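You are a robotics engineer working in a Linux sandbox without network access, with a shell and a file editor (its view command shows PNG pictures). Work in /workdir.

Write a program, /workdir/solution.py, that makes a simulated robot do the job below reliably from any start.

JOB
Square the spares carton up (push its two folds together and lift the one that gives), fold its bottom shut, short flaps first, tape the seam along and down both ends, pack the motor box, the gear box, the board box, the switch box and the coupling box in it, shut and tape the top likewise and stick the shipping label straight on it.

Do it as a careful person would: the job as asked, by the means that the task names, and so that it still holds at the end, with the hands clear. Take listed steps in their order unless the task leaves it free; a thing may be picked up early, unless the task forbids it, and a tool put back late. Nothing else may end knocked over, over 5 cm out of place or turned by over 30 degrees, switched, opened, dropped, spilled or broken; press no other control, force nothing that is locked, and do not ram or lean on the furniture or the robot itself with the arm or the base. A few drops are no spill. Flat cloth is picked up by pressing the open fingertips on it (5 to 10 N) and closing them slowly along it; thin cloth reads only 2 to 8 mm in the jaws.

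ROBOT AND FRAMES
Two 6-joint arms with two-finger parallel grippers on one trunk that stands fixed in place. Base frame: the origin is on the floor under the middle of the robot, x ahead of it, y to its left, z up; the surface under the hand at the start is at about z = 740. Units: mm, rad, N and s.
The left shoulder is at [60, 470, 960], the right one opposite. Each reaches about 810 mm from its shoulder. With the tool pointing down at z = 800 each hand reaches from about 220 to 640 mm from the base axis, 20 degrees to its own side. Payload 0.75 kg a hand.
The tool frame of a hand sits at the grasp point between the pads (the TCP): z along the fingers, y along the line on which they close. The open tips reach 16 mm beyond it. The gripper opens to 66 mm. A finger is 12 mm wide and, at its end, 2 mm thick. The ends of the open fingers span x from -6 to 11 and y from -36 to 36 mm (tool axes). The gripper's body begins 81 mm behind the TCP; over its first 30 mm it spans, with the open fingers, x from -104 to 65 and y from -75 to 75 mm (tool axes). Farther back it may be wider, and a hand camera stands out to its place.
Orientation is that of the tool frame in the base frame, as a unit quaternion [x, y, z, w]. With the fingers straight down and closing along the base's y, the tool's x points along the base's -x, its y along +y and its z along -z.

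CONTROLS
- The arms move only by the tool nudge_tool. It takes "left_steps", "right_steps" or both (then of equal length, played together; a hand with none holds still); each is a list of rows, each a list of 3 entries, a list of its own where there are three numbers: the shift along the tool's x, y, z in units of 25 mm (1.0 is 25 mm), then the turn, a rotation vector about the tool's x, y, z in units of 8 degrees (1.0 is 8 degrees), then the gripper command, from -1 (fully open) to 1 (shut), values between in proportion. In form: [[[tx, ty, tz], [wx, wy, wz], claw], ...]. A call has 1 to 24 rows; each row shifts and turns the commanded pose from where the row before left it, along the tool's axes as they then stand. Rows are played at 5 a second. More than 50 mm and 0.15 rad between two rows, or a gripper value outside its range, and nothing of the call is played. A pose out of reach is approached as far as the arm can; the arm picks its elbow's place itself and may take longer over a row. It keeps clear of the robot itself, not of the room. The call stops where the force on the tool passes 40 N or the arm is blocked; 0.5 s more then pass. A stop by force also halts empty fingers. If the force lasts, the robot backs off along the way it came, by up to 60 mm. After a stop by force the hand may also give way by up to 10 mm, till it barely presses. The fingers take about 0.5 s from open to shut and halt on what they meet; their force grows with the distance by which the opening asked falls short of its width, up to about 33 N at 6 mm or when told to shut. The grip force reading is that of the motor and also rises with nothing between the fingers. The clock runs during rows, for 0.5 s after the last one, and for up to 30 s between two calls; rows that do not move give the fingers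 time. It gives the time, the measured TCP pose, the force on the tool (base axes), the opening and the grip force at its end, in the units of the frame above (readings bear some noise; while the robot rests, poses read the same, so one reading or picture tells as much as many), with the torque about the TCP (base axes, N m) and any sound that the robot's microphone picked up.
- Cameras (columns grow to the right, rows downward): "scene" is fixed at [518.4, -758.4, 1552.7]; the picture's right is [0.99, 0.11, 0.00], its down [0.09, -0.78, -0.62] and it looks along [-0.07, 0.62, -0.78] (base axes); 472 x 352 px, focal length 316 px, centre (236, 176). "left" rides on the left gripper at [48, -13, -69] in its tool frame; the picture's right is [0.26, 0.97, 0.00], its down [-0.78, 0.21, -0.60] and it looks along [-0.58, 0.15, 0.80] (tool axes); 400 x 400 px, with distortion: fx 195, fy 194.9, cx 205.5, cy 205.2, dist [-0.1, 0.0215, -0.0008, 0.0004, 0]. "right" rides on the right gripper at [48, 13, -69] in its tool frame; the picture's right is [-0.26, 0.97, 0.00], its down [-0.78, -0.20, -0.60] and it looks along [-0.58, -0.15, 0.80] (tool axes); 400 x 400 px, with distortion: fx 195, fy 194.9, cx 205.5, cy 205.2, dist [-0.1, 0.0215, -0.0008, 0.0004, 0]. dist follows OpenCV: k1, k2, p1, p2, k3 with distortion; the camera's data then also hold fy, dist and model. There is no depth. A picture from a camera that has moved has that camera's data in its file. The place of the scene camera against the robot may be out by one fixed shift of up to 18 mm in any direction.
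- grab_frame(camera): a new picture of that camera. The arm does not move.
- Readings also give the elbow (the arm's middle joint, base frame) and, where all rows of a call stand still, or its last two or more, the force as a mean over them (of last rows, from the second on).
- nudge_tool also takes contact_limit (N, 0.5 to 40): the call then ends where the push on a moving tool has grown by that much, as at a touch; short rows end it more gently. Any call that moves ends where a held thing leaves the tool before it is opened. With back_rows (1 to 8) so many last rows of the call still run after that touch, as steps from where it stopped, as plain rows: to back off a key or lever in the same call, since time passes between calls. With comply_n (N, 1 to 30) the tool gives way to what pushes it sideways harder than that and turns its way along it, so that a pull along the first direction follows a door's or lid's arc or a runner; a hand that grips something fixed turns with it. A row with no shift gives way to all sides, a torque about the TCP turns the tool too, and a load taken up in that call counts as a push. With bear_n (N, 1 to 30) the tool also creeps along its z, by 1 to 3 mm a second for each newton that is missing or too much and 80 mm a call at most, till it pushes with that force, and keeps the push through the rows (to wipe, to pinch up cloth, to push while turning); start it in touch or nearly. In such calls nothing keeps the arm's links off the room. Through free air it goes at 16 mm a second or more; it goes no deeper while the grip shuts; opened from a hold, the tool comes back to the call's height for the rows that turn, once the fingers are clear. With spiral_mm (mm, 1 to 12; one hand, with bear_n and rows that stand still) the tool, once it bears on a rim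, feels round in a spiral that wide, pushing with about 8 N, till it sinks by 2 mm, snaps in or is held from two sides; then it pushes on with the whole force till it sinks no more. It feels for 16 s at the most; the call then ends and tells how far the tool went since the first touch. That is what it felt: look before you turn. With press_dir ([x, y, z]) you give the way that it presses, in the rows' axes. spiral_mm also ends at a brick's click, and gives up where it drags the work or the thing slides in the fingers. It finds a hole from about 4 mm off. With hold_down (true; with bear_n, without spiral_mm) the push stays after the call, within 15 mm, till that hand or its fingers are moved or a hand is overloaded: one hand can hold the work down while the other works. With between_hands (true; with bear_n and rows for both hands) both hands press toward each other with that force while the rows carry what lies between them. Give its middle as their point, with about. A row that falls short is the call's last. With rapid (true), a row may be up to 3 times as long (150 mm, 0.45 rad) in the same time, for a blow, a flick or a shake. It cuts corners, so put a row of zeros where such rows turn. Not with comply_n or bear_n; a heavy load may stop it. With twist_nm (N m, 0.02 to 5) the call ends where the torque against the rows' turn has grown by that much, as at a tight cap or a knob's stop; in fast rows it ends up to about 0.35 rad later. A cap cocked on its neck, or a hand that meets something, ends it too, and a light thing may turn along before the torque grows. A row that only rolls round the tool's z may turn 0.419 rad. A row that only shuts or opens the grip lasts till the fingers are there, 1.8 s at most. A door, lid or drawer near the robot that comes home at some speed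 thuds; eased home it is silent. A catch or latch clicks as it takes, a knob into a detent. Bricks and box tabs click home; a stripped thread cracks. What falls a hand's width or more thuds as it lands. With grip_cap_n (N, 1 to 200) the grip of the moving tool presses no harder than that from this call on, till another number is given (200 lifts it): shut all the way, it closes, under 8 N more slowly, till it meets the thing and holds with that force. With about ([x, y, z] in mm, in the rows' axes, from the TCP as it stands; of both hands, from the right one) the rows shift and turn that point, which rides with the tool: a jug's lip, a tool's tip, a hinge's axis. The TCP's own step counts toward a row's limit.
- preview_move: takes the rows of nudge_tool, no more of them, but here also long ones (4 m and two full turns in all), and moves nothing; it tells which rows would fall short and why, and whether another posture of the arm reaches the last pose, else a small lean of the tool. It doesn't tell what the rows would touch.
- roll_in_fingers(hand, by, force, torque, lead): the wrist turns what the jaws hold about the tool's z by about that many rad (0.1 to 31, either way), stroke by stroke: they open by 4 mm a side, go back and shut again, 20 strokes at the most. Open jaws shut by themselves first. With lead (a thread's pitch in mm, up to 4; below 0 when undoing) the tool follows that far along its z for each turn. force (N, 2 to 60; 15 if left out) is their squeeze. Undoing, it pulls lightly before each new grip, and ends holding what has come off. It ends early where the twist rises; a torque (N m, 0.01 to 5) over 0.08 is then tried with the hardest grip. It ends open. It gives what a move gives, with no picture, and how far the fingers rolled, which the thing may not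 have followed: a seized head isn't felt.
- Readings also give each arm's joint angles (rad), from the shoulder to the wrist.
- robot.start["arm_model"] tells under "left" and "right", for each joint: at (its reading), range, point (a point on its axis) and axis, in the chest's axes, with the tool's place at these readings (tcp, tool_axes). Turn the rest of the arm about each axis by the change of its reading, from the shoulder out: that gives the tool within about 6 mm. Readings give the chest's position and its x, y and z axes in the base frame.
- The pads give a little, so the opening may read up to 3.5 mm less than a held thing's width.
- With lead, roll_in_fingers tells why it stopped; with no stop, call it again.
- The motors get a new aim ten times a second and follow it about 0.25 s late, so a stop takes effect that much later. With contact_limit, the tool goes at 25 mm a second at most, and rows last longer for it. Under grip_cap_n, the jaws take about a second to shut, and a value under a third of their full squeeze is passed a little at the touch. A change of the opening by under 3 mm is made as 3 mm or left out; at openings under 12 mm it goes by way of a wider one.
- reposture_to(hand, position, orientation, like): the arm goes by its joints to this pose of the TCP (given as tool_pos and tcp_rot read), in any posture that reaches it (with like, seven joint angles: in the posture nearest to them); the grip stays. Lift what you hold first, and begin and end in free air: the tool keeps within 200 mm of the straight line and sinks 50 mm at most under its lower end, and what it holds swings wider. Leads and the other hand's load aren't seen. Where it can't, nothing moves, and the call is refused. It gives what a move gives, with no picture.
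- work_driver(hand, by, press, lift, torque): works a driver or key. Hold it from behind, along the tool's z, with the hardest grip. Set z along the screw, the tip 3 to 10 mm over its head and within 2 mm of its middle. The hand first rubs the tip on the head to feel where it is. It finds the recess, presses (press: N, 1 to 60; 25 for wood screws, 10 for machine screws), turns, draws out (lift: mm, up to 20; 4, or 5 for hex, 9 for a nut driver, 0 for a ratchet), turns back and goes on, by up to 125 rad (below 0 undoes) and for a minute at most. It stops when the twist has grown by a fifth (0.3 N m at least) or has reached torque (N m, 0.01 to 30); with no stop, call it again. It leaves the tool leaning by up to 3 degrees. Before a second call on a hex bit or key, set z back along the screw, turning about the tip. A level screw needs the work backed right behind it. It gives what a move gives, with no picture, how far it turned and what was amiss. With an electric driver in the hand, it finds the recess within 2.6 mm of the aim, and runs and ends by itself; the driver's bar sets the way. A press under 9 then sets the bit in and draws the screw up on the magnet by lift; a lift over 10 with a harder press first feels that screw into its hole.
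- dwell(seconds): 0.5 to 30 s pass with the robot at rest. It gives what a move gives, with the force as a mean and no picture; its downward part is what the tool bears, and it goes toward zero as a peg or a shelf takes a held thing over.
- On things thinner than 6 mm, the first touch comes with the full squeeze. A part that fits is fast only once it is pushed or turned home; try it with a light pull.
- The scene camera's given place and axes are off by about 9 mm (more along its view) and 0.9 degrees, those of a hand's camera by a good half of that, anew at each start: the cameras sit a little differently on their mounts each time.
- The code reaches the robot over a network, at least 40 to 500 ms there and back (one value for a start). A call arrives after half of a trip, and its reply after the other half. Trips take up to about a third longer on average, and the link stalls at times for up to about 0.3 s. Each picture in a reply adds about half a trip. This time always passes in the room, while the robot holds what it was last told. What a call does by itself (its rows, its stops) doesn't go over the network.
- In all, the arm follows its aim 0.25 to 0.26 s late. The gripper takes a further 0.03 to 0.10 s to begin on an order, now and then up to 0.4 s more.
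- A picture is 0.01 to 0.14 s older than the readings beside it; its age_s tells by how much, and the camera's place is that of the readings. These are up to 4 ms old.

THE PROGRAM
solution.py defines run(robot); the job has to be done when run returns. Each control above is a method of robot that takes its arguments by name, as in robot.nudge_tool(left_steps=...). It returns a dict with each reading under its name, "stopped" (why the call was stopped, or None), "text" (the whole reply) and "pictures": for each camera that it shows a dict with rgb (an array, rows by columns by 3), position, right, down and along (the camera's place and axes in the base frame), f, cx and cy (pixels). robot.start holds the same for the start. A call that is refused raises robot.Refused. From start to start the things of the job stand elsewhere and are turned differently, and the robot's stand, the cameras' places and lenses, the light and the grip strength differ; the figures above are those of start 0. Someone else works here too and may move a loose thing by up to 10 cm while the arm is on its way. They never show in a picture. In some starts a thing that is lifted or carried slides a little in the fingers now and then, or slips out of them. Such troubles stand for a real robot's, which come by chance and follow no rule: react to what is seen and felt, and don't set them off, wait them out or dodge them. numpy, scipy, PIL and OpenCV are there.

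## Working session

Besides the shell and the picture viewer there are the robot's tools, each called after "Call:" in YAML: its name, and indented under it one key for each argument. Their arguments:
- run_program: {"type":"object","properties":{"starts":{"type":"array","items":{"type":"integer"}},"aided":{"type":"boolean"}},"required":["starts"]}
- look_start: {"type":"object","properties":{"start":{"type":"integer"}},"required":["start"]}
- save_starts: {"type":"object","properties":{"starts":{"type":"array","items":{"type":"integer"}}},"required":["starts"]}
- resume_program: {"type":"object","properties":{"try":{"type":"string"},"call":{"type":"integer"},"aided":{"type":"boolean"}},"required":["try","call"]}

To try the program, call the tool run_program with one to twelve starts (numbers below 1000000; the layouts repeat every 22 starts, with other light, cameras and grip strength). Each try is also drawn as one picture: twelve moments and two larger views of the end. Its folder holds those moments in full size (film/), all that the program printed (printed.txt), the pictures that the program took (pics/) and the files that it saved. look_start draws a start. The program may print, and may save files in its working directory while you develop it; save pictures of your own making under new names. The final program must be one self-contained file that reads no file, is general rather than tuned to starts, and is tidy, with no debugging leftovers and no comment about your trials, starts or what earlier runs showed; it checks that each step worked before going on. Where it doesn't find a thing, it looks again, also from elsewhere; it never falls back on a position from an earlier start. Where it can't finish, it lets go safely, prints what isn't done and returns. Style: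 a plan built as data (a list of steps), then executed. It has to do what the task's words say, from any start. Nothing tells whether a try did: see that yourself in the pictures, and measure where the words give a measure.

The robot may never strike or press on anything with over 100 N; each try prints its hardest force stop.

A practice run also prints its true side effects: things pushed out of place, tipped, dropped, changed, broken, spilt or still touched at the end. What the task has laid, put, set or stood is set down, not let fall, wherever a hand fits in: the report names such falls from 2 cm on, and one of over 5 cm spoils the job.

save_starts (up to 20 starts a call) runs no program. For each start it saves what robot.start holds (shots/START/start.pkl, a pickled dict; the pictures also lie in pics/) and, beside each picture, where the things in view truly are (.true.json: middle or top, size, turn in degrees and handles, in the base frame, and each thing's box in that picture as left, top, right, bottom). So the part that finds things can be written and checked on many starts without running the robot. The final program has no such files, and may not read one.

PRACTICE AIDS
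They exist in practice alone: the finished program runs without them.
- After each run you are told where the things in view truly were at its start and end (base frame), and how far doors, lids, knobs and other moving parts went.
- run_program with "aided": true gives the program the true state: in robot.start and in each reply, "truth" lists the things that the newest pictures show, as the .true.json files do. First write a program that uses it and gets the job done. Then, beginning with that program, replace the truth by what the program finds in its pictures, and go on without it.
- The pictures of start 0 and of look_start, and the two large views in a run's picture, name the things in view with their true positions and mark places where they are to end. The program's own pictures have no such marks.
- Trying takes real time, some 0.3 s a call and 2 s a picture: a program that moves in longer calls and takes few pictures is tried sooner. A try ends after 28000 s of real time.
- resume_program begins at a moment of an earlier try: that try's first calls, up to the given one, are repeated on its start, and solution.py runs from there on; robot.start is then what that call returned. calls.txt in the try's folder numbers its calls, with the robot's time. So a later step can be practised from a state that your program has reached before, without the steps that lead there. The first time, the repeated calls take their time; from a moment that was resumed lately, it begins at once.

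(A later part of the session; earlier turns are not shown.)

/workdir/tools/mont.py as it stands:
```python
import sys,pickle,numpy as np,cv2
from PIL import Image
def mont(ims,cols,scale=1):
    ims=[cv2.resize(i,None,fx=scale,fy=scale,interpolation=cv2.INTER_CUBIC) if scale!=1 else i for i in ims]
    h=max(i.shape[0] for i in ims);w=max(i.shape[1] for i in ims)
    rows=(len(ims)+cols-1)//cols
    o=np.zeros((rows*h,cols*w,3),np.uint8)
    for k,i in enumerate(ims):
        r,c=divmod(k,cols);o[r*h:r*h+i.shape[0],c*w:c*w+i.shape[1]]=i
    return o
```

```bash
cd /workdir; for s in 58 64; do echo == $s; cat runs/114_start$s/printed.txt | tail -20; grep -n "STOP" runs/114_start$s/log.txt; tail -32 runs/114_start$s/log.txt | cut -c1-220; done
```

```text
== 58
trouble in "fold the top shut": stopped in row 10 (left hand): the force on the tool passed its limit at 40 N (the readings are from after the stop); 
not done: fold the top shut; take the tape gun; tape the top; put the tape gun back; check the tape on the top; lay the label on; press the label down
176:#242 STOP ['fold_back_flap:2305'] stopped in row 24 (left hand): the held thing left the tool; the commanded pose  [-3.8 12.9  1.9]
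497:#564 STOP ['fold_back_flap:2305'] stopped in row 24 (left hand): the held thing left the tool; the commanded pose  [-1.6  5.9  2.9]
523:#590 STOP ['push_front_flap:2332', 'fold_front_flap:2338'] stopped in row 10 (left hand): the force on the tool passed its limit at 40 N (t [  8.5 -14.4   1.4]
    snap 566:  [500, -176, 792] y-59.0 t90; backT -5; backW 92; frontT 90; leftB 90; leftT 90; leftW 88; rightB 90; rightT 99; rightW 88
#567 t1131 fold_back_flap:2305 | l lag(-5,0,1) r1 g0.0 F(0,0,-13) est(4,-5,-16) rd18
    snap 568:  [500, -176, 792] y-59.0 t90; backT -5; backW 92; frontT 90; leftB 90; leftT 90; leftW 88; rightB 90; rightT 98; rightW 88
#569 t1133 fold_back_flap:2308 | r lag(-1,0,-2) r0 g0.0 F(0,0,0) est(-1,0,2) rd5
    snap 570:  [500, -176, 792] y-59.0 t90; backT -5; frontB 90; frontT 90; leftB 90; leftT 90; leftW 88; rightB 90; rightT 90; rightW 88
#571 t1135 fold_back_flap:2309 | r lag(-1,0,-2) r0 g0.0 F(0,0,0) est(0,0,1) rd5
    snap 572:  [500, -176, 792] y-59.0 t90; backB 90; backT -5; backW 92; frontB 90; frontT 90; leftB 90; leftT 90; leftW 88; rightT 90
  #573 see [ 427.8 -223.3  120.    90. ] -> [ 424.1 -222.6  121.5   90. ] front [ 349.9 -268.   791.5] | truth  [500, -176, 792] y-59.0 t90; backB 90; backT -5; backW 92; frontB 90; frontT 90; leftB 90; leftT 90; leftW 8
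   cpu 0 site [ 431.5 -220.4  120.1]
MARK 573
    snap 574:  [500, -176, 792] y-59.0 t90; backB 90; backT -5; backW 92; frontB 90; frontT 90; leftB 90; leftT 90; leftW 88; rightT 90
== fold the top shut () call 574 t1135
#575 t1143 push_front_flap:2319 | l lag(-5,-1,1) r1 g66.1 F(0,0,-13) est(4,-5,-15) rd19
#576 t1144 push_front_flap:2319 | l lag(-2,0,-1) r2 g57.6 F(0,0,-13) est(4,-6,-14) rd32
#579 t1150 push_front_flap:2321 | r lag(-1,0,1) r0 g0.0 F(0,0,0) est(2,2,-1) rd4
#580 t1152 push_front_flap:2325 | l lag(-2,0,-1) r2 g57.2 F(-1,-1,-13) est(3,-7,-14) rd28 | r lag(0,-1,1) r0 g0.0 F(0,0,0) est(2,3,-3) rd7
#581 t1153 push_front_flap:2325 | l lag(-2,-1,0) r2 g57.1 F(-3,-2,-13) est(2,-8,-15) rd24 | r lag(1,-2,0) r0 g0.0 F(2,1,-1) est(3,4,-2) rd10
#582 t1154 push_front_flap:2325 | l lag(-2,-1,-1) r2 g57.1 F(-5,-3,-13) est(0,-10,-14) rd30 | r lag(1,-2,-1) r0 g0.0 F(2,1,-2) est(3,4,-2) rd13
#583 t1156 push_front_flap:2325 | l lag(-2,-1,-1) r2 g57.1 F(-5,-3,-13) est(0,-11,-14) rd28 | r lag(-1,-2,-2) r0 g0.0 F(2,1,-2) est(2,2,-4) rd12
#584 t1157 push_front_flap:2325 | l lag(-2,-2,-1) r2 g57.1 F(-4,-2,-13) est(1,-10,-14) rd26 | r lag(2,0,0) r0 g0.0 F(1,1,-3) est(1,0,-2) rd11
#585 t1159 push_front_flap:2325 | l lag(-1,-1,0) r2 g57.2 F(-2,-1,-13) est(2,-8,-14) rd26 | r lag(0,5,2) r0 g0.0 F(1,1,-3) est(0,-2,-2) rd10
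#586 t1160 push_front_flap:2325 | l lag(-2,-1,-1) r2 g57.4 F(-1,-1,-13) est(3,-7,-14) rd25 | r lag(-1,6,0) r1 g0.0 F(1,0,-4) est(-1,-4,-1) rd10
#587 t1162 push_front_flap:2325 | l lag(-1,-1,0) r2 g57.8 F(0,0,-13) est(4,-7,-15) rd26 | r lag(-4,7,2) r1 g0.0 F(0,0,-5) est(-2,-5,-4) rd16
#588 t1163 push_front_flap:2325 | l lag(-1,-1,0) r2 g57.8 F(0,0,-13) est(4,-7,-14) rd28 | r lag(-3,7,2) r1 g0.0 F(0,0,-11) est(-4,-7,-11) rd23
#590 STOP ['push_front_flap:2332', 'fold_front_flap:2338'] stopped in row 10 (left hand): the force on the tool passed its limit at 40 N (t [  8.5 -14.4   1.4]
PRINT trouble in "fold the top shut": stopped in row 10 (left hand): the force on the tool passed its limit at 40 N (the readings are from after the stop); the commanded pose is now the measured one
#591 t1170 retreat:2272 | l lag(0,2,-5) r1 g65.7 F(0,0,0) est(0,0,1) rd19
#594 t1177 retreat:2272 | r lag(1,0,-3) r0 g0.0 F(0,0,0) est(-2,-2,4) rd6
   cpu 0 site [ 431.5 -220.4  120.1]
MARK 596
    snap 597:  [501, -176, 792] y-59.0 t90; backB 90; backT 53; backW 92; frontT 53; leftT 89; rightB 90; rightT 89; rightW 88
PRINT not done: fold the top shut; take the tape gun; tape the top; put the tape gun back; check the tape on the top; lay the label on; press the label down
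== 64
trouble in "clear the boxes off the work place": the switch box was not where it had been
trouble in "fold the bottom shut": stopped in row 8 (left hand): the force on the tool passed its limit at 40 N (the readings are from after the stop)
not done: fold the bottom shut; take the tape gun; tape the bottom; put the tape gun back; check the tape on the bottom; choose a site for packing; turn the car
195:#276 STOP ['fold_back_flap:2305'] stopped in row 24 (left hand): the held thing left the tool; the commanded pose  [-1.   3.1  3.5]
219:#300 STOP ['push_front_flap:2332', 'fold_front_flap:2338'] stopped in row 8 (left hand): the force on the tool passed its limit at 40 N (th [  6.6 -10.1   3.5]
#276 STOP ['fold_back_flap:2305'] stopped in row 24 (left hand): the held thing left the tool; the commanded pose  [-1.   3.1  3.5]
#277 t639 fold_back_flap:2305 | l lag(-14,-9,-2) r2 g10.9 F(0,0,-7) est(3,0,-6) rd21
    snap 278:  [367, -231, 876] y-50.0 t90; backB 90; backW 92; frontB -7; leftB 90; leftW 88; rightB 106; rightW 88
#279 t643 fold_back_flap:2305 | l lag(-5,-2,-2) r1 g0.0 F(0,0,-13) est(3,-3,-13) rd24
    snap 280:  [368, -231, 876] y-50.0 t90; backB 90; backW 92; frontB -7; leftB 90; leftW 88; rightB 106; rightW 88
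#281 t647 fold_back_flap:2311 | r lag(0,0,-2) r0 g59.8 F(0,0,0) est(-1,0,0) rd6
    snap 282:  [365, -233, 876] y-50.0 t90; backB 90; backW 92; frontB -7; leftB 90; leftW 88; rightB 90; rightW 88
  #283 see [ 446.6 -186.3  128.9   90. ] -> [ 436.4 -179.8  130.7   90. ] front [ 370.4 -236.6  877.5] | truth  [365, -233, 876] y-50.0 t90; backB 90; backW 92; frontB -7; leftB 90; leftW 88; rightB 90; rightW 88
   cpu 0 site [ 446.7 -189.   128.9]
MARK 283
    snap 284:  [365, -232, 876] y-50.0 t90; backB 90; backW 92; frontB -7; leftB 90; leftW 88; rightB 90; rightW 88
== fold the bottom shut () call 284 t647
#285 t655 push_front_flap:2319 | l lag(-5,-3,-1) r2 g66.0 F(0,0,-13) est(2,-2,-13) rd26
#286 t657 push_front_flap:2319 | l lag(-3,-1,-4) r2 g57.1 F(0,0,-13) est(3,-3,-13) rd29
#289 t664 push_front_flap:2321 | r lag(-1,1,0) r0 g0.0 F(0,0,0) est(1,-1,1) rd4
#290 t665 push_front_flap:2325 | l lag(-2,-1,-3) r2 g57.5 F(-1,-1,-13) est(2,-5,-13) rd26 | r lag(0,0,-1) r0 g0.0 F(0,0,0) est(0,-1,-1) rd8
#291 t667 push_front_flap:2325 | l lag(-3,-2,-3) r2 g57.5 F(-2,-2,-13) est(1,-6,-13) rd25 | r lag(0,-1,-2) r0 g0.0 F(2,1,-1) est(1,1,0) rd12
#292 t668 push_front_flap:2325 | l lag(-3,-1,-4) r3 g57.1 F(-4,-4,-13) est(-1,-8,-13) rd24 | r lag(-1,-2,-3) r0 g0.0 F(2,1,-2) est(1,2,-2) rd13
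#293 t670 push_front_flap:2325 | l lag(-3,-2,-4) r3 g57.1 F(-4,-4,-13) est(-1,-8,-13) rd23 | r lag(-1,-2,-3) r0 g0.0 F(1,1,-2) est(1,1,-2) rd13
#294 t672 push_front_flap:2325 | l lag(-2,-2,-4) r3 g57.5 F(-3,-3,-13) est(0,-7,-13) rd24 | r lag(0,-1,-1) r0 g0.0 F(1,1,-3) est(2,2,-3) rd11
#295 t673 push_front_flap:2325 | l lag(-4,-2,-4) r3 g57.5 F(-2,-2,-13) est(1,-5,-13) rd23 | r lag(-2,4,1) r0 g0.0 F(1,1,-3) est(1,-1,-3) rd10
#296 t675 push_front_flap:2325 | l lag(-3,-2,-4) r3 g57.5 F(-1,-1,-13) est(2,-4,-13) rd24 | r lag(-4,6,1) r1 g0.0 F(1,0,-4) est(1,-2,-4) rd11
#297 t676 push_front_flap:2325 | l lag(-6,-4,-4) r3 g57.5 F(0,0,-13) est(3,-3,-13) rd22 | r lag(-7,8,-1) r1 g0.0 F(0,0,-5) est(0,-5,-5) rd11
#298 t678 push_front_flap:2325 | l lag(-6,-5,-4) r3 g57.5 F(0,0,-13) est(2,-2,-12) rd23 | r lag(-7,8,-1) r1 g0.0 F(0,0,-11) est(0,-5,-11) rd16
#300 STOP ['push_front_flap:2332', 'fold_front_flap:2338'] stopped in row 8 (left hand): the force on the tool passed its limit at 40 N (th [  6.6 -10.1   3.5]
PRINT trouble in "fold the bottom shut": stopped in row 8 (left hand): the force on the tool passed its limit at 40 N (the readings are from after the stop); the commanded pose is now the measured one
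#301 t685 retreat:2272 | l lag(0,2,-4) r1 g66.0 F(0,0,0) est(0,0,1) rd16
#304 t693 retreat:2272 | r lag(-2,1,-3) r0 g0.0 F(0,0,0) est(0,-1,2) rd6
   cpu 0 site [ 446.7 -189.   128.9]
MARK 306
    snap 307:  [365, -235, 876] y-49.0 t90
PRINT not done: fold the bottom shut; take the tape gun; tape the bottom; put the tape gun back; check the tape on the bottom; choose a site for packing; turn the carton over; spread the long flaps; pack the motor box; p
```

```bash
cd /workdir; cat src/f_arms.py src/g_bench.py src/z_plan.py
```

```text
# ------------------------------------------------------------------ motion

ROWS, ROW_SHIFT, ROW_TURN = 24, 49.5, 0.149
STIFFNESS = vec(76, 160, 220, 45, 42, 12)
GRAVITY = vec(0, 0, -9.81)
STRAIGHT_WRIST = 0.25
TRAVEL_ROOM = 22.0
TABLE_TOP = block(vec(700, -200, TABLE - 50), np.eye(3), (1000, 2200, 100))
NOTHING = np.zeros((0, 4))
UPRIGHT, EITHER_WRIST = (False,), (False, True)


def joint_path(hand, route):
    """Postures along a route of postures, at most one row apart."""
    path = [route[0]]
    for a, b in zip(route, route[1:]):
        position, axes = forward(hand, np.linspace(a, b, 13))
        shift = np.linalg.norm(np.diff(position, axis=0), axis=1).max()
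        twist = np.linalg.norm(np.diff(axes, axis=0), axis=(1, 2)).max() / np.sqrt(2)
        count = int(np.ceil(max(12 * shift / 46, 12 * twist / 0.14, np.abs(b - a).max() / 0.2)))
        path += list(np.linspace(a, b, count + 1)[1:])


class Arm:
    """One arm's aim, what it holds, and the commands that get it there despite sag and friction."""

    def __init__(self, hand, aim):
        self.hand, self.aim, self.gap = hand, aim, OPEN
        self.sense, self.bias, self.friction = np.zeros((3, 6))
        self.command, self.command_known = forward(hand, aim), False
        self.force = np.zeros(3)
        self.hold(NOTHING)

    def hold(self, balls, mass=0.0, middle=np.zeros(3), contact=vec(0, 0, TIP)):
        """Say what the hand holds, and with which point it pushes; all in the tool frame."""
        self.held, self.mass, self.middle, self.contact = balls, mass, middle, contact

    @property
    def pose(self):
        return forward(self.hand, self.aim)

    @property
    def waypoint(self):
        return self.pose + (self.gap, self.force)

    @property
    def flipped(self):
        return self.aim[4] < 0

    def balls(self, postures, gap):
        return arm_balls(self.hand, postures, np.vstack([self.held, hand_balls(self.hand, gap)]))

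    def order(self, q, offset):
        """Take q as the aim; gives the joint angles to command for it."""
        self.sense = np.clip(self.sense + (q - self.aim) / 0.004, -1, 1)
        self.aim = q
        position, axes, elbow, wrist, _ = links(self.hand, q)
        own = joint_torques(self.hand, q, [
            (0.3 * SHOULDER[self.hand] + 0.7 * elbow, 0.8 * GRAVITY, 2),
            ((elbow + wrist) / 2, 0.75 * GRAVITY, 3), (wrist + axes[:, 2] * 75, 0.85 * GRAVITY, 6)])
        load = joint_torques(self.hand, q, [(position + axes @ self.middle, self.mass * GRAVITY, 6),
                                            (position + axes @ self.contact, -self.force, 6)])
        sag = own * vec(0, 0.0028, 0.0027, 0.017, 0.004, 0) + load / STIFFNESS
        self.friction = vec(0.0047, 0.0032 + 0.0012 * abs(own[1]), 0.008, 0.002, 0.0016, 0.005)
        command = q - offset - sag - self.bias + self.friction * self.sense
        command[2] = max(command[2], CRANK + 0.2)
        return command

    def halt(self, q, offset):
        """Take up the command that a stop leaves behind, which is to rest in posture q."""
        self.aim, self.force = q, np.zeros(3)
        self.sense, self.bias = np.zeros((2, 6))
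        self.command, self.command_known = forward(self.hand, self.order(q, offset)), False

    def row(self, q, gap, force, offset):
        """The row of nudge_tool that leads toward a posture, an opening and a push."""
        self.force = force
        shift, axes = compose(invert(self.command), forward(self.hand, self.order(q, offset)))
        shift, twist = (np.round(step * limit / max(limit, norm(step)), 6)
                        for step, limit in ((shift, ROW_SHIFT), (spin_of(axes), ROW_TURN)))
        self.command, self.gap = compose(self.command, (shift, spin(twist))), gap
        return [(shift / 25).tolist(), (twist / np.radians(8)).tolist(), float(1 - 2 * gap / OPEN)]


class Rig:
    """The robot in true coordinates.

    A waypoint is (position, axes, opening of the fingers), and may have a force to push with.
    """

    def __init__(self, robot):
        self.robot, self.reading = robot, robot.start
        self.calibration = Calibration(robot.start)
        self.arms = {hand: Arm(hand, joints(robot.start, hand)) for hand in HANDS}
        self.things = {'table': [TABLE_TOP], 'platform': [PLATFORM]}
        self.random = np.random.default_rng(1)
        self.heard = ''

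    def posture(self, hand):
        return joints(self.reading, hand) + self.calibration.offset[hand]

    def pose(self, hand):
        return forward(hand, self.posture(hand))

    def gap(self, hand):
        return self.reading[f'{hand}_finger_gap']

    def lag(self, hand):
        """How far the point with which the tool pushes is from where it should be."""
        arm, (position, axes) = self.arms[hand], self.pose(hand)
        return position - arm.pose[0] + (axes - arm.pose[1]) @ arm.contact

    def look(self, camera, shrink=1):
        self.reading = {**self.reading, **self.robot.grab_frame(camera=camera)}
        view = self.calibration.place(View(self.reading, camera, shrink))
        for hand, arm in self.arms.items():
            view.hide_balls(arm.balls(self.posture(hand), SHUT)[:len(arm.held)], 10)
        return view

    def call(self, control, hands, **arguments):
        """Use a control that moves. A stop slackens both arms; the idle one takes up its work again."""
        try:
            self.reading = getattr(self.robot, control)(**arguments)
        except self.robot.Refused as refusal:
            for hand in hands:
                self.arms[hand].halt(self.posture(hand), self.calibration.offset[hand])
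            raise Failed(f'refused: {refusal}') from refusal
        self.heard += self.reading.get('heard') or ''
        stop, text = self.reading['stopped'], self.reading['text']
        if stop:
            for hand, arm in self.arms.items():
                state = arm.aim, arm.gap, arm.force, self.calibration.offset[hand]
                arm.halt(self.posture(hand), state[-1])
                if hand not in hands:
                    self.robot.nudge_tool(**{f'{hand}_steps': [arm.row(*state), arm.row(*state)]})
            raise (Slipped if 'left the tool' in stop else Failed)(stop)
        shortfalls = re.findall(r'short by ([\d.]+) mm and ([\d.]+) rad', text) or [(np.inf, 0)]
        if 'out of reach' in text and (np.array(shortfalls, float) > (8, 0.08)).any():
            raise Failed('a pose was out of reach')

    def play(self, stages, **options):
        """Run each hand through its list of (posture, opening, force), one row for each.

        Card that leaves open fingers stops a call like a lost load; such a call is carried on.
        """
        first = 0
        while first < min(map(len, stages.values())):
            rows = {f'{hand}_steps': [self.arms[hand].row(*state, self.calibration.offset[hand])
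                                      for state in stage[first:first + ROWS]]
                    for hand, stage in stages.items()}
            try:
                self.call('nudge_tool', stages, **rows, **options)
                first += ROWS
            except Slipped as stop:
                row = re.search(r'row (\d+)', str(stop))
                first += int(row[1]) - 1 if row else 0
                if any(len(self.arms[hand].held) or stage[first][1] == SHUT
                       for hand, stage in stages.items()):
                    raise

    def reposture(self, hand, q):
        arm = self.arms[hand]
        command = arm.order(q, self.calibration.offset[hand])
        arm.command, arm.command_known = forward(hand, command), True
        self.call('reposture_to', [hand], hand=hand, position=arm.command[0].tolist(),
                  orientation=Rotation.from_matrix(arm.command[1]).as_quat().tolist(),
                  like=np.insert(command * MIRROR[hand], 2, 0).tolist())

    def together(self, paths, stride=36.0, swing=0.12, **options):
        """Straight moves through each hand's waypoints, at most stride mm and swing rad a row."""
        if not all(map(len, paths.values())):
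            return
        paths = {hand: [self.arms[hand].waypoint] + list(points) for hand, points in paths.items()}
        counts = np.max([[max(step_count(a, b, stride, swing),
                              int(2.4 * norm(force_of(b) - force_of(a)) / stride))
                          for a, b in zip(points, points[1:])] for points in paths.values()], axis=0)
        stages = {hand: [] for hand in paths}
        for hand, points in paths.items():
            flipped = self.arms[hand].flipped
            if follow(hand, points, flipped, self.calibration.offset[hand])[1] < -6:
                raise Failed(f'the {hand} arm cannot follow its way')
            for a, b, count in zip(points, points[1:], counts):
                gaps = np.linspace(a[2] if min(a[2], b[2]) >= 12 else b[2], b[2], count + 1)
                forces = np.linspace(force_of(a), force_of(b), count + 1)
                postures = [inverse(hand, pose, flipped)[0] for pose in blend(a, b, count)]
                stages[hand] += zip(postures, gaps[1:], forces[1:])
        self.play(stages, **options)

    def move(self, hand, points, stride=36.0, swing=0.12, **options):
        self.together({hand: points}, stride, swing, **options)

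    def shift(self, hand, shift, stride=36.0):
        self.move(hand, [shifted(self.arms[hand].waypoint[:3], shift)], stride)

    def grip(self, hand, gap, **options):
        arm = self.arms[hand]
        self.play({hand: [(arm.aim, gap, arm.force)] * 2}, **options)

    def settle(self, hand):
        """In free air, take out the arm's error; what friction cannot account for is its bias."""
        arm = self.arms[hand]
        for _ in range(3):
            if norm(self.lag(hand)) < 1.5:
                return
            error = self.posture(hand) - arm.aim
            strain = error - arm.friction * arm.sense
            arm.bias = arm.bias + strain - np.clip(strain, -arm.friction, arm.friction)
            arm.sense = -np.sign(error)
            self.play({hand: [(arm.aim, arm.gap, arm.force)] * 2})

    def room(self, hand, postures, gap, touched=(), without=()):
        """The arm's clearance in each posture; fingers and load may be touching some things."""
        arm, other = self.arms[hand], self.arms[OTHER[hand]]
        balls = arm.balls(postures, gap)
        room = np.full(balls.shape[:-1], 200.0)
        if 'arm' not in without:
            room = room_to_balls(balls, other.balls(other.aim, other.gap))
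        tool = np.s_[..., :-len(FOREARM_BALLS) - len(UPPER_ARM_BALLS)]
        room[tool] = np.minimum(room, room_to_balls(balls, np.array([[*SHOULDER[hand], 110]])))[tool]
        for first, names in ((0, set(self.things) - set(touched)),
                             (len(arm.held) + FINGER_BALLS, set(self.things) & set(touched))):
            blocks = [part for name in names - set(without) for part in self.things[name]]
            if blocks:
                room[..., first:] = np.minimum(room[..., first:],
                                               room_to_blocks(balls[..., first:, :], blocks))
        return room.min(-1)

    def path_through(self, hand, points, flips):
        """Postures through the waypoints with the handier of the wrist's two ways, and the slack."""
        aim, offset = self.arms[hand].aim, self.calibration.offset[hand]
        return max((follow(hand, points, flipped, offset) for flipped in flips),
                   key=lambda way: min(way[1], 20) - np.abs(way[0][0] - aim).sum() / 2)

    def ease(self, hand, points, touched=(), without=('arm',), flips=EITHER_WRIST):
        """The margin, in mm, by which an arm can follow waypoints clear of everything."""
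        path, slack = self.path_through(hand, points, flips)
        if slack < 0:
            return slack
        gap = max(point[2] for point in points)
        return min(slack, self.room(hand, path, gap, touched, without).min())

    def route(self, hand, goal, gap):
        """Postures of a free way: the straight one, ever higher ones, then ones that swerve."""
        ends = np.array([self.arms[hand].aim, goal])
        room_at_ends = self.room(hand, ends, gap)
        lift, inset = vec(0, -1, 0, 0, 0, 0), vec(1, 1, 3, 1, 1, 1) / 10
        lifts = sorted(itertools.product((0, 0.12, 0.25, 0.45), repeat=2), key=sum)
        least, best_vias, best_path = np.inf, None, None
        for attempt in range(400):
            if attempt < len(lifts):
                vias = np.linspace(*(ends + np.outer(lifts[attempt], lift)), 3)
            else:
                swerve = self.random.normal(size=(3, 6)) * vec(3, 2, 3, 5, 4, 5) * [[1], [3], [1]]
                vias = np.clip(best_vias + swerve * self.random.uniform(0.05, 0.5) / 10,
                               LOWEST + inset, HIGHEST - inset)
            path = joint_path(hand, [ends[0], *vias, goal])
            away = np.abs(path[:, None] - ends).max(2)
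            need = np.minimum(TRAVEL_ROOM, (room_at_ends - 2 + 40 * away).min(1))
            lack = (need - self.room(hand, path, gap)).max() + 100 * (path < LOWEST).any()
            if lack <= 0:
                return path
            if lack + len(path) / 10 < least:
                least, best_vias, best_path = lack + len(path) / 10, vias, path
        if least - len(best_path) / 10 > TRAVEL_ROOM / 2:
            raise Failed(f'no free way for the {hand} arm')
        return best_path

    def travel(self, hand, goal, gap):
        """Go to a posture by a free way; rows cannot straighten the wrist, so repostures do that."""
        arm = self.arms[hand]
        path, stage = self.route(hand, goal, gap), []
        arm.bias, arm.force = np.zeros(6), np.zeros(3)
        if not arm.command_known:
            self.reposture(hand, arm.aim)
        bent = np.abs(path[:, 4]) > STRAIGHT_WRIST
        bent[[0, -1]] = True
        for i in np.flatnonzero(bent)[1:]:
            if arm.command_known and bent[i - 1] and path[i - 1, 4] * path[i, 4] > 0:
                stage.append((path[i], gap, arm.force))
                continue
            self.play({hand: stage})
            stage = []
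            try:
                self.reposture(hand, path[i])
            except Failed as trouble:
                if i == len(path) - 1 or not str(trouble).startswith('refused'):
                    raise
        self.play({hand: stage + [(goal, gap, arm.force)]})

    def enter(self, hand, points, flips=EITHER_WRIST):
        """Go to the first of the waypoints, in a posture from which the others can be followed."""
        path, slack = self.path_through(hand, points, flips)
        if slack < -5:
            raise Failed(f'out of the {hand} arm\'s reach')
        self.travel(hand, path[0], points[0][2])


# --------------------------------------------------------------- the bench

UNSEEN = [block(vec(600, -200, TABLE + 40), np.eye(3), (800, 2200, 80)),
          block(vec(880, -400, TABLE + 140), np.eye(3), (400, 900, 280))]


def looking(hand, eye, target, roll=0.0):
    """Waypoint with the hand's camera at eye and the target seen clear of the fingers."""
    axes = axes_zx(target - eye, SHOULDER[hand] - eye - UP * 300) @ turn(2, roll)
    axes = axes @ turn(1, 0.44) @ turn(0, -CAMERA[hand][1] / 83)
    return eye - axes @ CAMERA[hand], axes, OPEN


def shade(balls, eye, points):
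    """The share of the points that the balls hide from an eye."""
    rays, offsets = points - eye, balls[:, :3] - eye
    along = offsets @ (rays / np.linalg.norm(rays, axis=1, keepdims=True)).T
    return ((offsets ** 2).sum(1)[:, None] - along ** 2 < (balls[:, 3:] + 12) ** 2).any(0).mean()


def nearer_hand(point):
    return min(HANDS, key=lambda hand: norm(point[:2] - SHOULDER[hand][:2]))


class Bench(Rig):
    """The robot together with what it has seen of the things on the table."""

    def __init__(self, robot):
        super().__init__(robot)
        self.things['unseen'] = UNSEEN
        self.carton = self.gun = self.gun_home = self.gun_grip = self.label = self.site = None
        self.depth = self.clear = None
        self.stacks, self.gun_aside, self.gauges = [0.0, 0.0], 0.0, vec(22, 18, 26)

    def put_carton(self, carton):
        self.carton, self.things['carton'] = carton, list(carton.blocks())

    def put_gun(self, place):
        self.gun, self.things['gun'] = place, gun_blocks(gun_lying(*place))

    def put_label(self, place):
        self.label, self.things['feeder'] = place, [feeder_block(*place), label_block(*place)]

    def loose(self, without=()):
        """The blocks of what stands on the table."""
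        return [part for name, blocks in self.things.items() for part in blocks
                if name not in ('table', 'platform', 'unseen', *without)]

    def ground(self):
        """The names of what is so flat that fingertips may come down on it."""
        return ['table', 'carton'] if self.carton.opening < 9 else ['table']

    def rest(self, hand):
        """Move an arm aside, to where it hides little of the carton from the scene camera."""
        arm, side = self.arms[hand], np.sign(SHOULDER[hand][1])
        points = (corners(self.things['carton']).reshape(-1, 3) if self.carton
                  else np.insert(GRID[30:90:10, 120:240:10].reshape(-1, 2), 2, TABLE, axis=1))
        postures = [vec(side * waist, -0.45, 1.9, 0, 1.2, 0) for waist in (-0.1, 0.25, 0.6, 0.95)]
        eye = self.calibration.scene[0]
        goal = min(postures, key=lambda q: shade(arm.balls(q, OPEN), eye, points) + side * q[0] / 30)
        if np.abs(goal - arm.aim).max() > 0.15:
            self.travel(hand, goal, OPEN)

    def make_way(self, hand, points):
        """Send the other arm aside if it is near where this one is to go."""
        path = self.path_through(hand, points, EITHER_WRIST)[0]
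        if self.room(hand, path, OPEN, without=self.things).min() < 70:
            self.rest(OTHER[hand])

    def peek(self, target, height=300.0, hand=None, toward=None, least_back=80):
        """A hand camera's view of a point from above."""
        hand = hand or nearer_hand(target)
        toward = unit((SHOULDER[hand] - target) * (1, 1, 0)) if toward is None else toward
        for back, higher in itertools.product(range(least_back, 600, 60), (0, 60)):
            point = looking(hand, target + UP * (height + higher) + toward * back, target)
            if self.ease(hand, [point], flips=UPRIGHT) > 15:
                self.make_way(hand, [point])
                self.enter(hand, [point], UPRIGHT)
                return self.look(hand)
        raise Failed('no place to look from')

    def sight_of(self, view, name, colour):
        """The evidence for a thing in a view, with all other known things hidden."""
        others = self.loose([name])
        if others:
            view.hide_pieces(list(corners(others)), 2)
        return Sight.of(view, colour)

    def see_carton(self, make, guess, spread, free_hands=HANDS, views=()):
        """Find the carton as make(values); where the view is poor, look again and from elsewhere."""
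        guess, spread = vec(*guess), vec(*spread)
        centre, views = make(guess).centre, list(views)
        for attempt, widening in enumerate((1, 2, 3, 6)):
            if attempt == 1:
                for hand in free_hands:
                    self.rest(hand)
                views += [self.look(hand, 2) for hand in HANDS if hand not in free_hands
                          and not len(self.arms[hand].held)
                          and norm(self.pose(hand)[0] - centre) < 330]
            if attempt == 2:
                views += [self.peek(centre, 260, hand) for hand in free_hands[-1:]]
            sights = [self.sight_of(view, 'carton', 'brown')
                      for view in views + [self.look('scene')]]
            wider = spread * np.where(np.arange(len(spread)) < 3, widening, 1)
            match = locate(lambda v: corners(make(v).blocks()), guess, wider, sights)
            doubt = np.diag(np.linalg.inv(match.information + np.diag(wider ** -2))) ** 0.5
            last_word = attempt >= 1 + bool(free_hands)
            if match.good(0.7 - 0.05 * min(attempt, 2), 45) and doubt[:3].max() < 1.2 + 3 * last_word:
                self.put_carton(make(match.values))
                return match.values
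        raise Failed('the carton does not show where or as it should be')

    def see_box(self, name, views, reach, sizes):
        """Look for a box in the views, within reach of where it was; True if it is found."""
        allowed = (self.depth > 0) & ~cells_near(self.loose([name]), 3)
        if self.gun is not None:
            allowed &= ~cells_near(gun_blocks(gun_lying(*self.gun)), 30)
        if name in self.things:
            allowed &= cells_near(self.things[name], reach)
        others = [part for other in {'feeder', *BOXES} - {name} for part in self.things.get(other, [])]
        if others:
            views = [view.without(others) for view in views]
        found = find_box(name, views, allowed, sizes)
        if found is not None:
            self.things[name] = [found]
        return found is not None


# ---------------------------------------------------------------- the plan

def back_off(bench, hands=HANDS):
    """Let go of the carton and take the hands out of the way; a hand with a load stays."""
    for hand in hands:
        arm = bench.arms[hand]
        try:
            if len(arm.held) and bench.gap(hand) > 5:
                continue
            arm.hold(NOTHING)
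            if bench.room(hand, arm.aim, OPEN) < 25:
                retreat(bench, hand)
            bench.rest(hand)
        except Failed as trouble:
            print(f'the {hand} hand could not back off: {trouble}')


def give_up(bench, steps):
    """Put the tape gun back if it is in the hand, and say what is left undone."""
    try:
        if bench.arms['right'].mass:
            inward = unit(SHOULDER['right'] - bench.pose('right')[0])
            bench.shift('right', UP * 70 + inward * 30, 10)
            lay_gun_down(bench)
    except Failed as trouble:
        print(f'the tape gun could not be put back: {trouble}')
    back_off(bench)
    print('not done:', '; '.join(dict.fromkeys(step.purpose for step in steps)))


@dataclass
class Step:
    """A part of the job; after a try that fails, the given hands back off."""
    purpose: str
    action: callable
    arguments: tuple = ()
    tries: int = 3
    hands: tuple = HANDS


def shutting(face):
    """The steps that fold the flaps of the upturned face shut, short ones first, and tape them."""
    return [
        Step(f'fold the {face} shut', fold_right_flap),
        Step(f'fold the {face} shut', fold_left_flap, tries=1),
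        Step(f'fold the {face} shut', fold_back_flap, tries=1),
        Step(f'fold the {face} shut', fold_front_flap, tries=1),
        Step('take the tape gun', bring_gun, hands=('right',)),
        Step(f'tape the {face}', roll_tape, (FAR_END,), tries=1),
        Step(f'tape the {face}', tape_seam, tries=1),
        Step(f'tape the {face}', tape_near_end, tries=1),
        Step('put the tape gun back', return_gun),
        Step(f'check the tape on the {face}', mend_tape),
    ]


PLAN = [
    Step('calibrate the arms and cameras', calibrate),
    Step('find the things on the table', survey),
    Step('clear the boxes off the work place', park_boxes, tries=12),
    Step('choose a site for the open tube', choose_site, (False,), tries=1),
    Step('square the carton and stand it up', erect_carton, tries=6),
    Step('spread the long flaps', flare_long_flaps),
    *shutting('bottom'),
    Step('choose a site for packing', choose_site, (True,), tries=1),
    Step('turn the carton over', turn_carton_over),
    Step('spread the long flaps', flare_long_flaps),
    *[Step(f'pack the {name}', pack_box, (name,), tries=6) for name in BOXES],
    *shutting('top'),
    Step('lay the label on', lay_label),
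    Step('press the label down', press_label, tries=2),
]


def perform(bench, step):
    for _ in range(step.tries):
        try:
            step.action(bench, *step.arguments)
            return True
        except Failed as trouble:
            print(f'trouble in "{step.purpose}": {trouble}')
            back_off(bench, step.hands)
    return False


def run(robot):
    bench = Bench(robot)
    for index, step in enumerate(PLAN):
        if not perform(bench, step):
            give_up(bench, PLAN[index:])
            return
    print('done')
```

```bash
cd /workdir; cat dev/lib.py | head -60; grep -n "def step_count" -A10 src/a_geometry.py; grep -n "def stroke" -B1 -A22 src/b_things.py; grep -n "def press" -A14 src/b_things.py; grep -n "def pushing" -A10 src/a_geometry.py; grep -n "^59[0-1] \|^58[89] " runs/114_start58/calls.txt | cut -c1-300
```

```text
"loads src/*.py into one namespace for offline tests"
import glob,sys,json,os,pickle,time
sys.path[:0]=['/workdir/tools']
for _f in sorted(glob.glob('/workdir/src/*.py')): exec(compile(open(_f).read(),_f,'exec'),globals())
from PIL import Image
from mont import mont
np.set_printoptions(precision=1,suppress=True,linewidth=200)
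def loadpic(path):
    path=path.replace('.png','').replace('.json','');d=json.load(open(path+'.json'));d['rgb']=np.array(Image.open(path+'.png').convert('RGB'));return d
def oldview(path,cam):
    p=loadpic(path);return View({**p['read'],'pictures':{cam:p}},cam)
def save(ims,cols,name='a'): Image.fromarray(mont([np.clip(i if i.ndim==3 else np.dstack([i]*3),0,255).astype(np.uint8) for i in ims],cols)).save(f'/workdir/v/{name}.png')
def show(view,pieces=(),s=1,col=(255,0,255),im=None):
    if im is None:
        im=view.rgb*(1-.35*(view.hidden>0))[...,None];im=cv2.resize(np.clip(im,0,255).astype(np.uint8),None,fx=s,fy=s,interpolation=cv2.INTER_CUBIC)
    for p in pieces: cv2.polylines(im,[cv2.convexHull(np.rint(((view.project(p)+.5)*s-.5)*16).astype(np.int32))],True,col,1,cv2.LINE_AA,4)
    return im
def chart(b,extra=(),s=2):
    "top view of a bench: robot at the bottom"
    im=np.dstack([b.clear*60,(b.depth>0)*70+b.clear*60,b.clear*90]).astype(np.uint8);im=cv2.resize(im,None,fx=s,fy=s,interpolation=cv2.INTER_NEAREST)
    px=lambda c:((c[:,:2]-GRID[0,0])/CELL*s)[:,::-1].astype(np.int32)
    for B,col in((b.loose(),(255,255,0)),(list(extra),(255,0,255))):
        for c in (corners(B) if B else []): cv2.polylines(im,[cv2.convexHull(px(c))],True,col,1)
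    for h in HANDS: cv2.circle(im,tuple(map(int,px(SHOULDER[h][None])[0])),int(585/CELL*s),(255,255,255),1)
    return im[::-1,::-1][:,40*s:]
def rundir(r): return sorted(glob.glob(f'/workdir/runs/{r}*'))[-1] if not os.path.isdir(f'/workdir/runs/{r}') else f'/workdir/runs/{r}'
def restore(b,state):
    st=dict(state);b.truth=st.pop('truth',None)
    b.calibration.__dict__.update(st.pop('calibration'))
    for h,a in st.pop('arms').items(): b.arms[h].__dict__.update(a)
    c=st.pop('carton');b.carton=c and Carton(**c);b.__dict__.update(st);return b
def loadstate(r,call=10**9):
    "bench as it was at the last step's end up to that call"
    d=rundir(r);f=[x for x in sorted(glob.glob(d+'/state*.pkl')) if int(x[-8:-4])<=call][-1]
    class R: start=pickle.load(open('/workdir/shots/0/start.pkl','rb'))
    return restore(Bench(R),pickle.load(open(f,'rb')))
def runviews(r,b,lo=0,hi=10**9):
    out=[];rd={}
    for n,x in readings(r).items():
        rd={**rd,**x}
        for cam,p in rd['pictures'].items():
            if lo<=n<=hi:
                v=b.calibration.place(View({**rd,'pictures':{cam:{**p,'rgb':cv2.imdecode(p['rgb'],1)}}},cam));v.n=n;out.append(v)
    return out
def readings(r):
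    f=rundir(r)+'/readings.pkl';return pickle.load(open(f,'rb')) if os.path.exists(f) else {}
124:def step_count(a, b, stride, swing):
125-    need = max(norm(b[0] - a[0]) / stride, norm(spin_of(a[1].T @ b[1])) / swing)
126-    return max(1, int(np.ceil(need - 1e-6)))
127-
128-
129-def blend(a, b, count):
130-    twist = spin_of(a[1].T @ b[1])
131-    return [(a[0] + (b[0] - a[0]) * t, a[1] @ spin(twist * t))
132-            for t in np.arange(1, count + 1) / count]
133-
134-
106-
107:    def stroke(self, side, angle, along, lean, tilt, gap, radius=56, finger=1):
108-        """Waypoint with the hand as in a pinch at angle tilt and one fingertip on the flap.
109-
110-        finger is 1 for the one that such a pinch has outside the flap, -1 for the other.
111-        """
112-        axes = self.pinch(side, tilt, along, lean)[1]
113-        outer = np.sign(axes[:, 1] @ self.flap(side, tilt, along, radius)[2])
114-        return self.press(side, angle, along, radius, axes, gap, finger * outer * gap / 2)
115-
116-
117-def box_block(size, x, y, yaw, floor=TABLE):
118-    return block(vec(x, y, floor + size[2] / 2), yawed(yaw), size)
119-
120-
121-def label_block(x, y, yaw):
122-    """The label on its feeder; yaw points from the free end to the feeder's back."""
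123-    return box_block(LABEL_SIZE + (0.4,), x, y, yaw, TABLE + FEEDER_SIZE[2])
124-
125-
126-def feeder_block(x, y, yaw):
127-    return box_block(FEEDER_SIZE, *(vec(x, y, 0) + heading(yaw) * LABEL_AHEAD)[:2], yaw)
128-
129-
100:    def press(self, side, angle, along, radius, axes, gap=SHUT, across=0.0):
101-        """Waypoint with a fingertip that holds a flap at a fold angle against its spring."""
102-        point, radial, normal, _ = self.flap(side, angle, along, radius)
103-        spring = self.wall(side)[3] * (0.65 + 0.006 * angle) / radius * (angle >= 0)
104-        return pushing(touching(point + normal * BOARD / 2, normal, axes, gap, across),
105-                       -spring * (normal + 0.4 * cos(angle) * radial))
106-
107-    def stroke(self, side, angle, along, lean, tilt, gap, radius=56, finger=1):
108-        """Waypoint with the hand as in a pinch at angle tilt and one fingertip on the flap.
109-
110-        finger is 1 for the one that such a pinch has outside the flap, -1 for the other.
111-        """
112-        axes = self.pinch(side, tilt, along, lean)[1]
113-        outer = np.sign(axes[:, 1] @ self.flap(side, tilt, along, radius)[2])
114-        return self.press(side, angle, along, radius, axes, gap, finger * outer * gap / 2)
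293:def pushing(waypoint, force):
294-    return tuple(waypoint[:3]) + (force,)
295-
296-
297-def force_of(waypoint):
298-    return waypoint[3] if len(waypoint) > 3 else np.zeros(3)
299-
300-
301-def drawn_back(waypoint, distance, gap):
302-    return waypoint[0] - waypoint[1][:, 2] * distance, waypoint[1], gap
588:588 1163.0 s nudge_tool
589:589 1165.7 s nudge_tool
590:590 1166.9 s nudge_tool
591:591 1169.6 s nudge_tool
```

```bash
cd /workdir; for s in 57 58 59 62 63 64 65 66 67 56; do echo == $s; grep -n "push_front_flap:2319\|push_front_flap:2332" runs/114_start$s/log.txt | cut -c1-170; done
```

```text
== 57
194:#266 t467 push_front_flap:2319 | l lag(-2,3,0) r2 g66.1 F(0,0,-13) est(3,-5,-15) rd21
195:#267 t468 push_front_flap:2319 | l lag(0,1,-2) r1 g57.1 F(0,0,-13) est(2,-3,-13) rd21
206:#279 t487 push_front_flap:2332 | l lag(-3,1,-1) r1 g0.0 F(0,0,-13) est(5,-7,-14) rd16
207:#280 t489 push_front_flap:2332 | l lag(-4,1,-1) r1 g0.0 F(0,0,-13) est(4,-6,-14) rd21
500:#566 t986 push_front_flap:2319 | l lag(-1,2,1) r1 g66.1 F(0,0,-13) est(3,-5,-15) rd21
501:#567 t987 push_front_flap:2319 | l lag(0,3,-1) r2 g57.1 F(0,0,-13) est(3,-7,-16) rd27
512:#579 t1008 push_front_flap:2332 | l lag(-3,3,1) r1 g0.0 F(0,0,-13) est(5,-9,-17) rd20
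513:#580 t1010 push_front_flap:2332 | l lag(-2,2,1) r1 g0.0 F(0,0,-13) est(3,-6,-15) rd24
== 58
188:#251 t521 push_front_flap:2319 | l lag(-5,-5,0) r1 g66.1 F(0,0,-13) est(3,-2,-12) rd27
189:#252 t523 push_front_flap:2319 | l lag(-3,-5,-2) r1 g57.8 F(0,0,-13) est(3,-3,-11) rd30
200:#265 t547 push_front_flap:2332 | l lag(-7,-5,0) r1 g0.0 F(0,0,-13) est(3,-3,-12) rd26
201:#266 t549 push_front_flap:2332 | l lag(-8,-4,0) r1 g0.0 F(0,0,-13) est(3,-3,-13) rd24
511:#575 t1143 push_front_flap:2319 | l lag(-5,-1,1) r1 g66.1 F(0,0,-13) est(4,-5,-15) rd19
512:#576 t1144 push_front_flap:2319 | l lag(-2,0,-1) r2 g57.6 F(0,0,-13) est(4,-6,-14) rd32
523:#590 STOP ['push_front_flap:2332', 'fold_front_flap:2338'] stopped in row 10 (left hand): the force on the tool passed its limit at 40 N (t [  8.5 -14.4   1.4]
== 59
208:#287 t550 push_front_flap:2319 | l lag(-8,-5,-4) r2 g66.0 F(0,0,-13) est(3,-2,-11) rd24
209:#288 t551 push_front_flap:2319 | l lag(-6,-2,-6) r2 g58.3 F(0,0,-13) est(3,-3,-12) rd27
220:#301 t574 push_front_flap:2332 | l lag(-1,0,-3) r1 g0.0 F(0,0,-13) est(2,-2,-12) rd25
221:#302 t576 push_front_flap:2332 | l lag(-2,0,-3) r1 g0.0 F(0,0,-13) est(2,-3,-12) rd25
526:#604 t1128 push_front_flap:2319 | l lag(-4,-1,-2) r1 g66.0 F(0,0,-13) est(5,-6,-14) rd23
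527:#605 t1129 push_front_flap:2319 | l lag(-1,3,-4) r2 g57.4 F(0,0,-13) est(3,-4,-15) rd26
538:#617 t1151 push_front_flap:2332 | l lag(4,6,-2) r1 g0.0 F(0,0,-13) est(3,-7,-15) rd23
539:#618 t1153 push_front_flap:2332 | l lag(4,6,-3) r1 g0.0 F(0,0,-13) est(3,-7,-15) rd17
== 62
185:#248 t469 push_front_flap:2319 | l lag(-1,1,0) r2 g66.1 F(0,0,-13) est(4,-6,-13) rd23
186:#249 t471 push_front_flap:2319 | l lag(0,1,-3) r2 g57.1 F(0,0,-13) est(2,-3,-12) rd20
197:#261 t491 push_front_flap:2332 | l lag(4,4,-1) r1 g0.0 F(0,0,-13) est(3,-6,-12) rd21
198:#262 t493 push_front_flap:2332 | l lag(4,4,-1) r1 g0.0 F(0,0,-13) est(2,-5,-13) rd23
499:#553 t1009 push_front_flap:2319 | l lag(-2,-1,0) r1 g66.1 F(0,0,-13) est(2,-3,-14) rd21
500:#554 t1011 push_front_flap:2319 | l lag(-1,0,-1) r2 g57.1 F(0,0,-13) est(2,-2,-14) rd26
511:#566 t1032 push_front_flap:2332 | l lag(3,4,1) r1 g0.0 F(0,0,-13) est(4,-7,-15) rd17
512:#567 t1033 push_front_flap:2332 | l lag(3,3,0) r1 g0.0 F(0,0,-13) est(4,-8,-14) rd29
== 63
202:#276 t495 push_front_flap:2319 | l lag(-1,4,-1) r2 g65.9 F(0,0,-13) est(5,-7,-15) rd21
203:#277 t496 push_front_flap:2319 | l lag(1,3,-3) r2 g57.0 F(0,0,-13) est(3,-5,-14) rd25
214:#289 t516 push_front_flap:2332 | l lag(-2,4,-1) r1 g0.0 F(0,0,-13) est(4,-6,-15) rd20
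215:#290 t518 push_front_flap:2332 | l lag(-2,4,-2) r1 g0.0 F(0,0,-13) est(4,-6,-15) rd19
516:#587 t1020 push_front_flap:2319 | l lag(-1,0,-1) r1 g65.9 F(0,0,-13) est(3,-5,-13) rd24
517:#588 t1022 push_front_flap:2319 | l lag(-1,1,-1) r2 g57.0 F(0,0,-13) est(5,-7,-14) rd25
528:#600 t1042 push_front_flap:2332 | l lag(-1,3,-1) r2 g0.0 F(0,0,-13) est(6,-9,-15) rd16
529:#601 t1043 push_front_flap:2332 | l lag(-1,2,-1) r1 g0.0 F(0,0,-13) est(4,-7,-15) rd20
== 64
207:#285 t655 push_front_flap:2319 | l lag(-5,-3,-1) r2 g66.0 F(0,0,-13) est(2,-2,-13) rd26
208:#286 t657 push_front_flap:2319 | l lag(-3,-1,-4) r2 g57.1 F(0,0,-13) est(3,-3,-13) rd29
219:#300 STOP ['push_front_flap:2332', 'fold_front_flap:2338'] stopped in row 8 (left hand): the force on the tool passed its limit at 40 N (th [  6.6 -10.1   3.5]
== 65
196:#280 t471 push_front_flap:2319 | l lag(-7,-2,-3) r1 g66.0 F(0,0,-13) est(5,-5,-13) rd22
197:#281 t472 push_front_flap:2319 | l lag(-4,-1,-7) r2 g57.0 F(0,0,-13) est(3,-4,-12) rd20
208:#293 t492 push_front_flap:2332 | l lag(5,6,-3) r2 g0.0 F(0,0,-13) est(3,-6,-13) rd24
209:#294 t493 push_front_flap:2332 | l lag(5,6,-4) r1 g0.0 F(0,0,-13) est(2,-6,-12) rd23
497:#591 t977 push_front_flap:2319 | l lag(-9,-3,-3) r1 g66.0 F(0,0,-13) est(3,-4,-13) rd20
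498:#592 t979 push_front_flap:2319 | l lag(-2,3,-4) r2 g57.0 F(0,0,-13) est(4,-7,-14) rd26
509:#604 t999 push_front_flap:2332 | l lag(8,8,-2) r2 g0.0 F(0,0,-13) est(3,-8,-15) rd19
510:#605 t1001 push_front_flap:2332 | l lag(8,9,-4) r1 g0.0 F(0,0,-13) est(3,-9,-15) rd28
== 66
202:#288 t620 push_front_flap:2319 | l lag(-8,-4,-3) r2 g66.0 F(0,0,-13) est(3,-2,-13) rd25
203:#289 t622 push_front_flap:2319 | l lag(-6,-2,-4) r2 g57.1 F(0,0,-13) est(3,-3,-14) rd29
214:#302 t648 push_front_flap:2332 | l lag(-5,-1,-2) r1 g0.0 F(0,0,-13) est(3,-3,-13) rd24
215:#303 t650 push_front_flap:2332 | l lag(-5,-1,-2) r2 g0.0 F(0,0,-13) est(4,-4,-13) rd24
525:#605 t1265 push_front_flap:2319 | l lag(0,2,-1) r2 g66.0 F(0,0,-13) est(4,-7,-14) rd22
526:#606 t1266 push_front_flap:2319 | l lag(2,4,-3) r1 g56.9 F(0,0,-13) est(4,-7,-15) rd30
537:#618 t1290 push_front_flap:2332 | l lag(2,5,0) r1 g0.0 F(0,0,-13) est(4,-7,-16) rd23
538:#619 t1292 push_front_flap:2332 | l lag(1,5,-1) r1 g0.0 F(0,0,-13) est(4,-7,-16) rd18
== 67
207:#290 t598 push_front_flap:2319 | l lag(0,2,1) r1 g66.1 F(0,0,-13) est(3,-5,-15) rd21
208:#291 t600 push_front_flap:2319 | l lag(1,3,-2) r2 g57.0 F(0,0,-13) est(3,-5,-13) rd20
219:#303 t624 push_front_flap:2332 | l lag(4,5,-2) r1 g0.0 F(0,0,-13) est(1,-3,-14) rd22
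220:#304 t626 push_front_flap:2332 | l lag(4,6,-2) r1 g0.0 F(0,0,-13) est(2,-6,-13) rd23
511:#585 t1186 push_front_flap:2319 | l lag(-1,1,-1) r2 g66.1 F(0,0,-13) est(4,-6,-15) rd19
512:#586 t1188 push_front_flap:2319 | l lag(0,2,0) r1 g57.0 F(0,0,-13) est(3,-5,-15) rd29
523:#598 t1212 push_front_flap:2332 | l lag(1,2,0) r1 g0.0 F(0,0,-13) est(3,-5,-14) rd13
524:#599 t1214 push_front_flap:2332 | l lag(2,2,1) r1 g0.0 F(0,0,-13) est(3,-6,-14) rd18
== 56
182:#246 t476 push_front_flap:2319 | l lag(-4,-2,-2) r1 g66.0 F(0,0,-13) est(4,-5,-12) rd17
183:#247 t478 push_front_flap:2319 | l lag(-1,0,-4) r1 g57.3 F(0,0,-13) est(3,-5,-11) rd24
194:#259 t499 push_front_flap:2332 | l lag(4,3,-2) r1 g0.0 F(0,0,-13) est(2,-5,-12) rd19
195:#260 t500 push_front_flap:2332 | l lag(4,4,-3) r1 g0.0 F(0,0,-13) est(3,-6,-12) rd20
491:#563 t1031 push_front_flap:2319 | l lag(-6,-3,-2) r2 g66.0 F(0,0,-13) est(3,-3,-14) rd21
492:#564 t1032 push_front_flap:2319 | l lag(-5,0,-3) r2 g57.5 F(0,0,-13) est(4,-5,-15) rd29
503:#577 t1055 push_front_flap:2332 | l lag(1,2,-1) r1 g0.0 F(0,0,-13) est(2,-4,-13) rd25
504:#578 t1056 push_front_flap:2332 | l lag(-3,1,-2) r1 g0.0 F(0,0,-13) est(4,-6,-15) rd20
```

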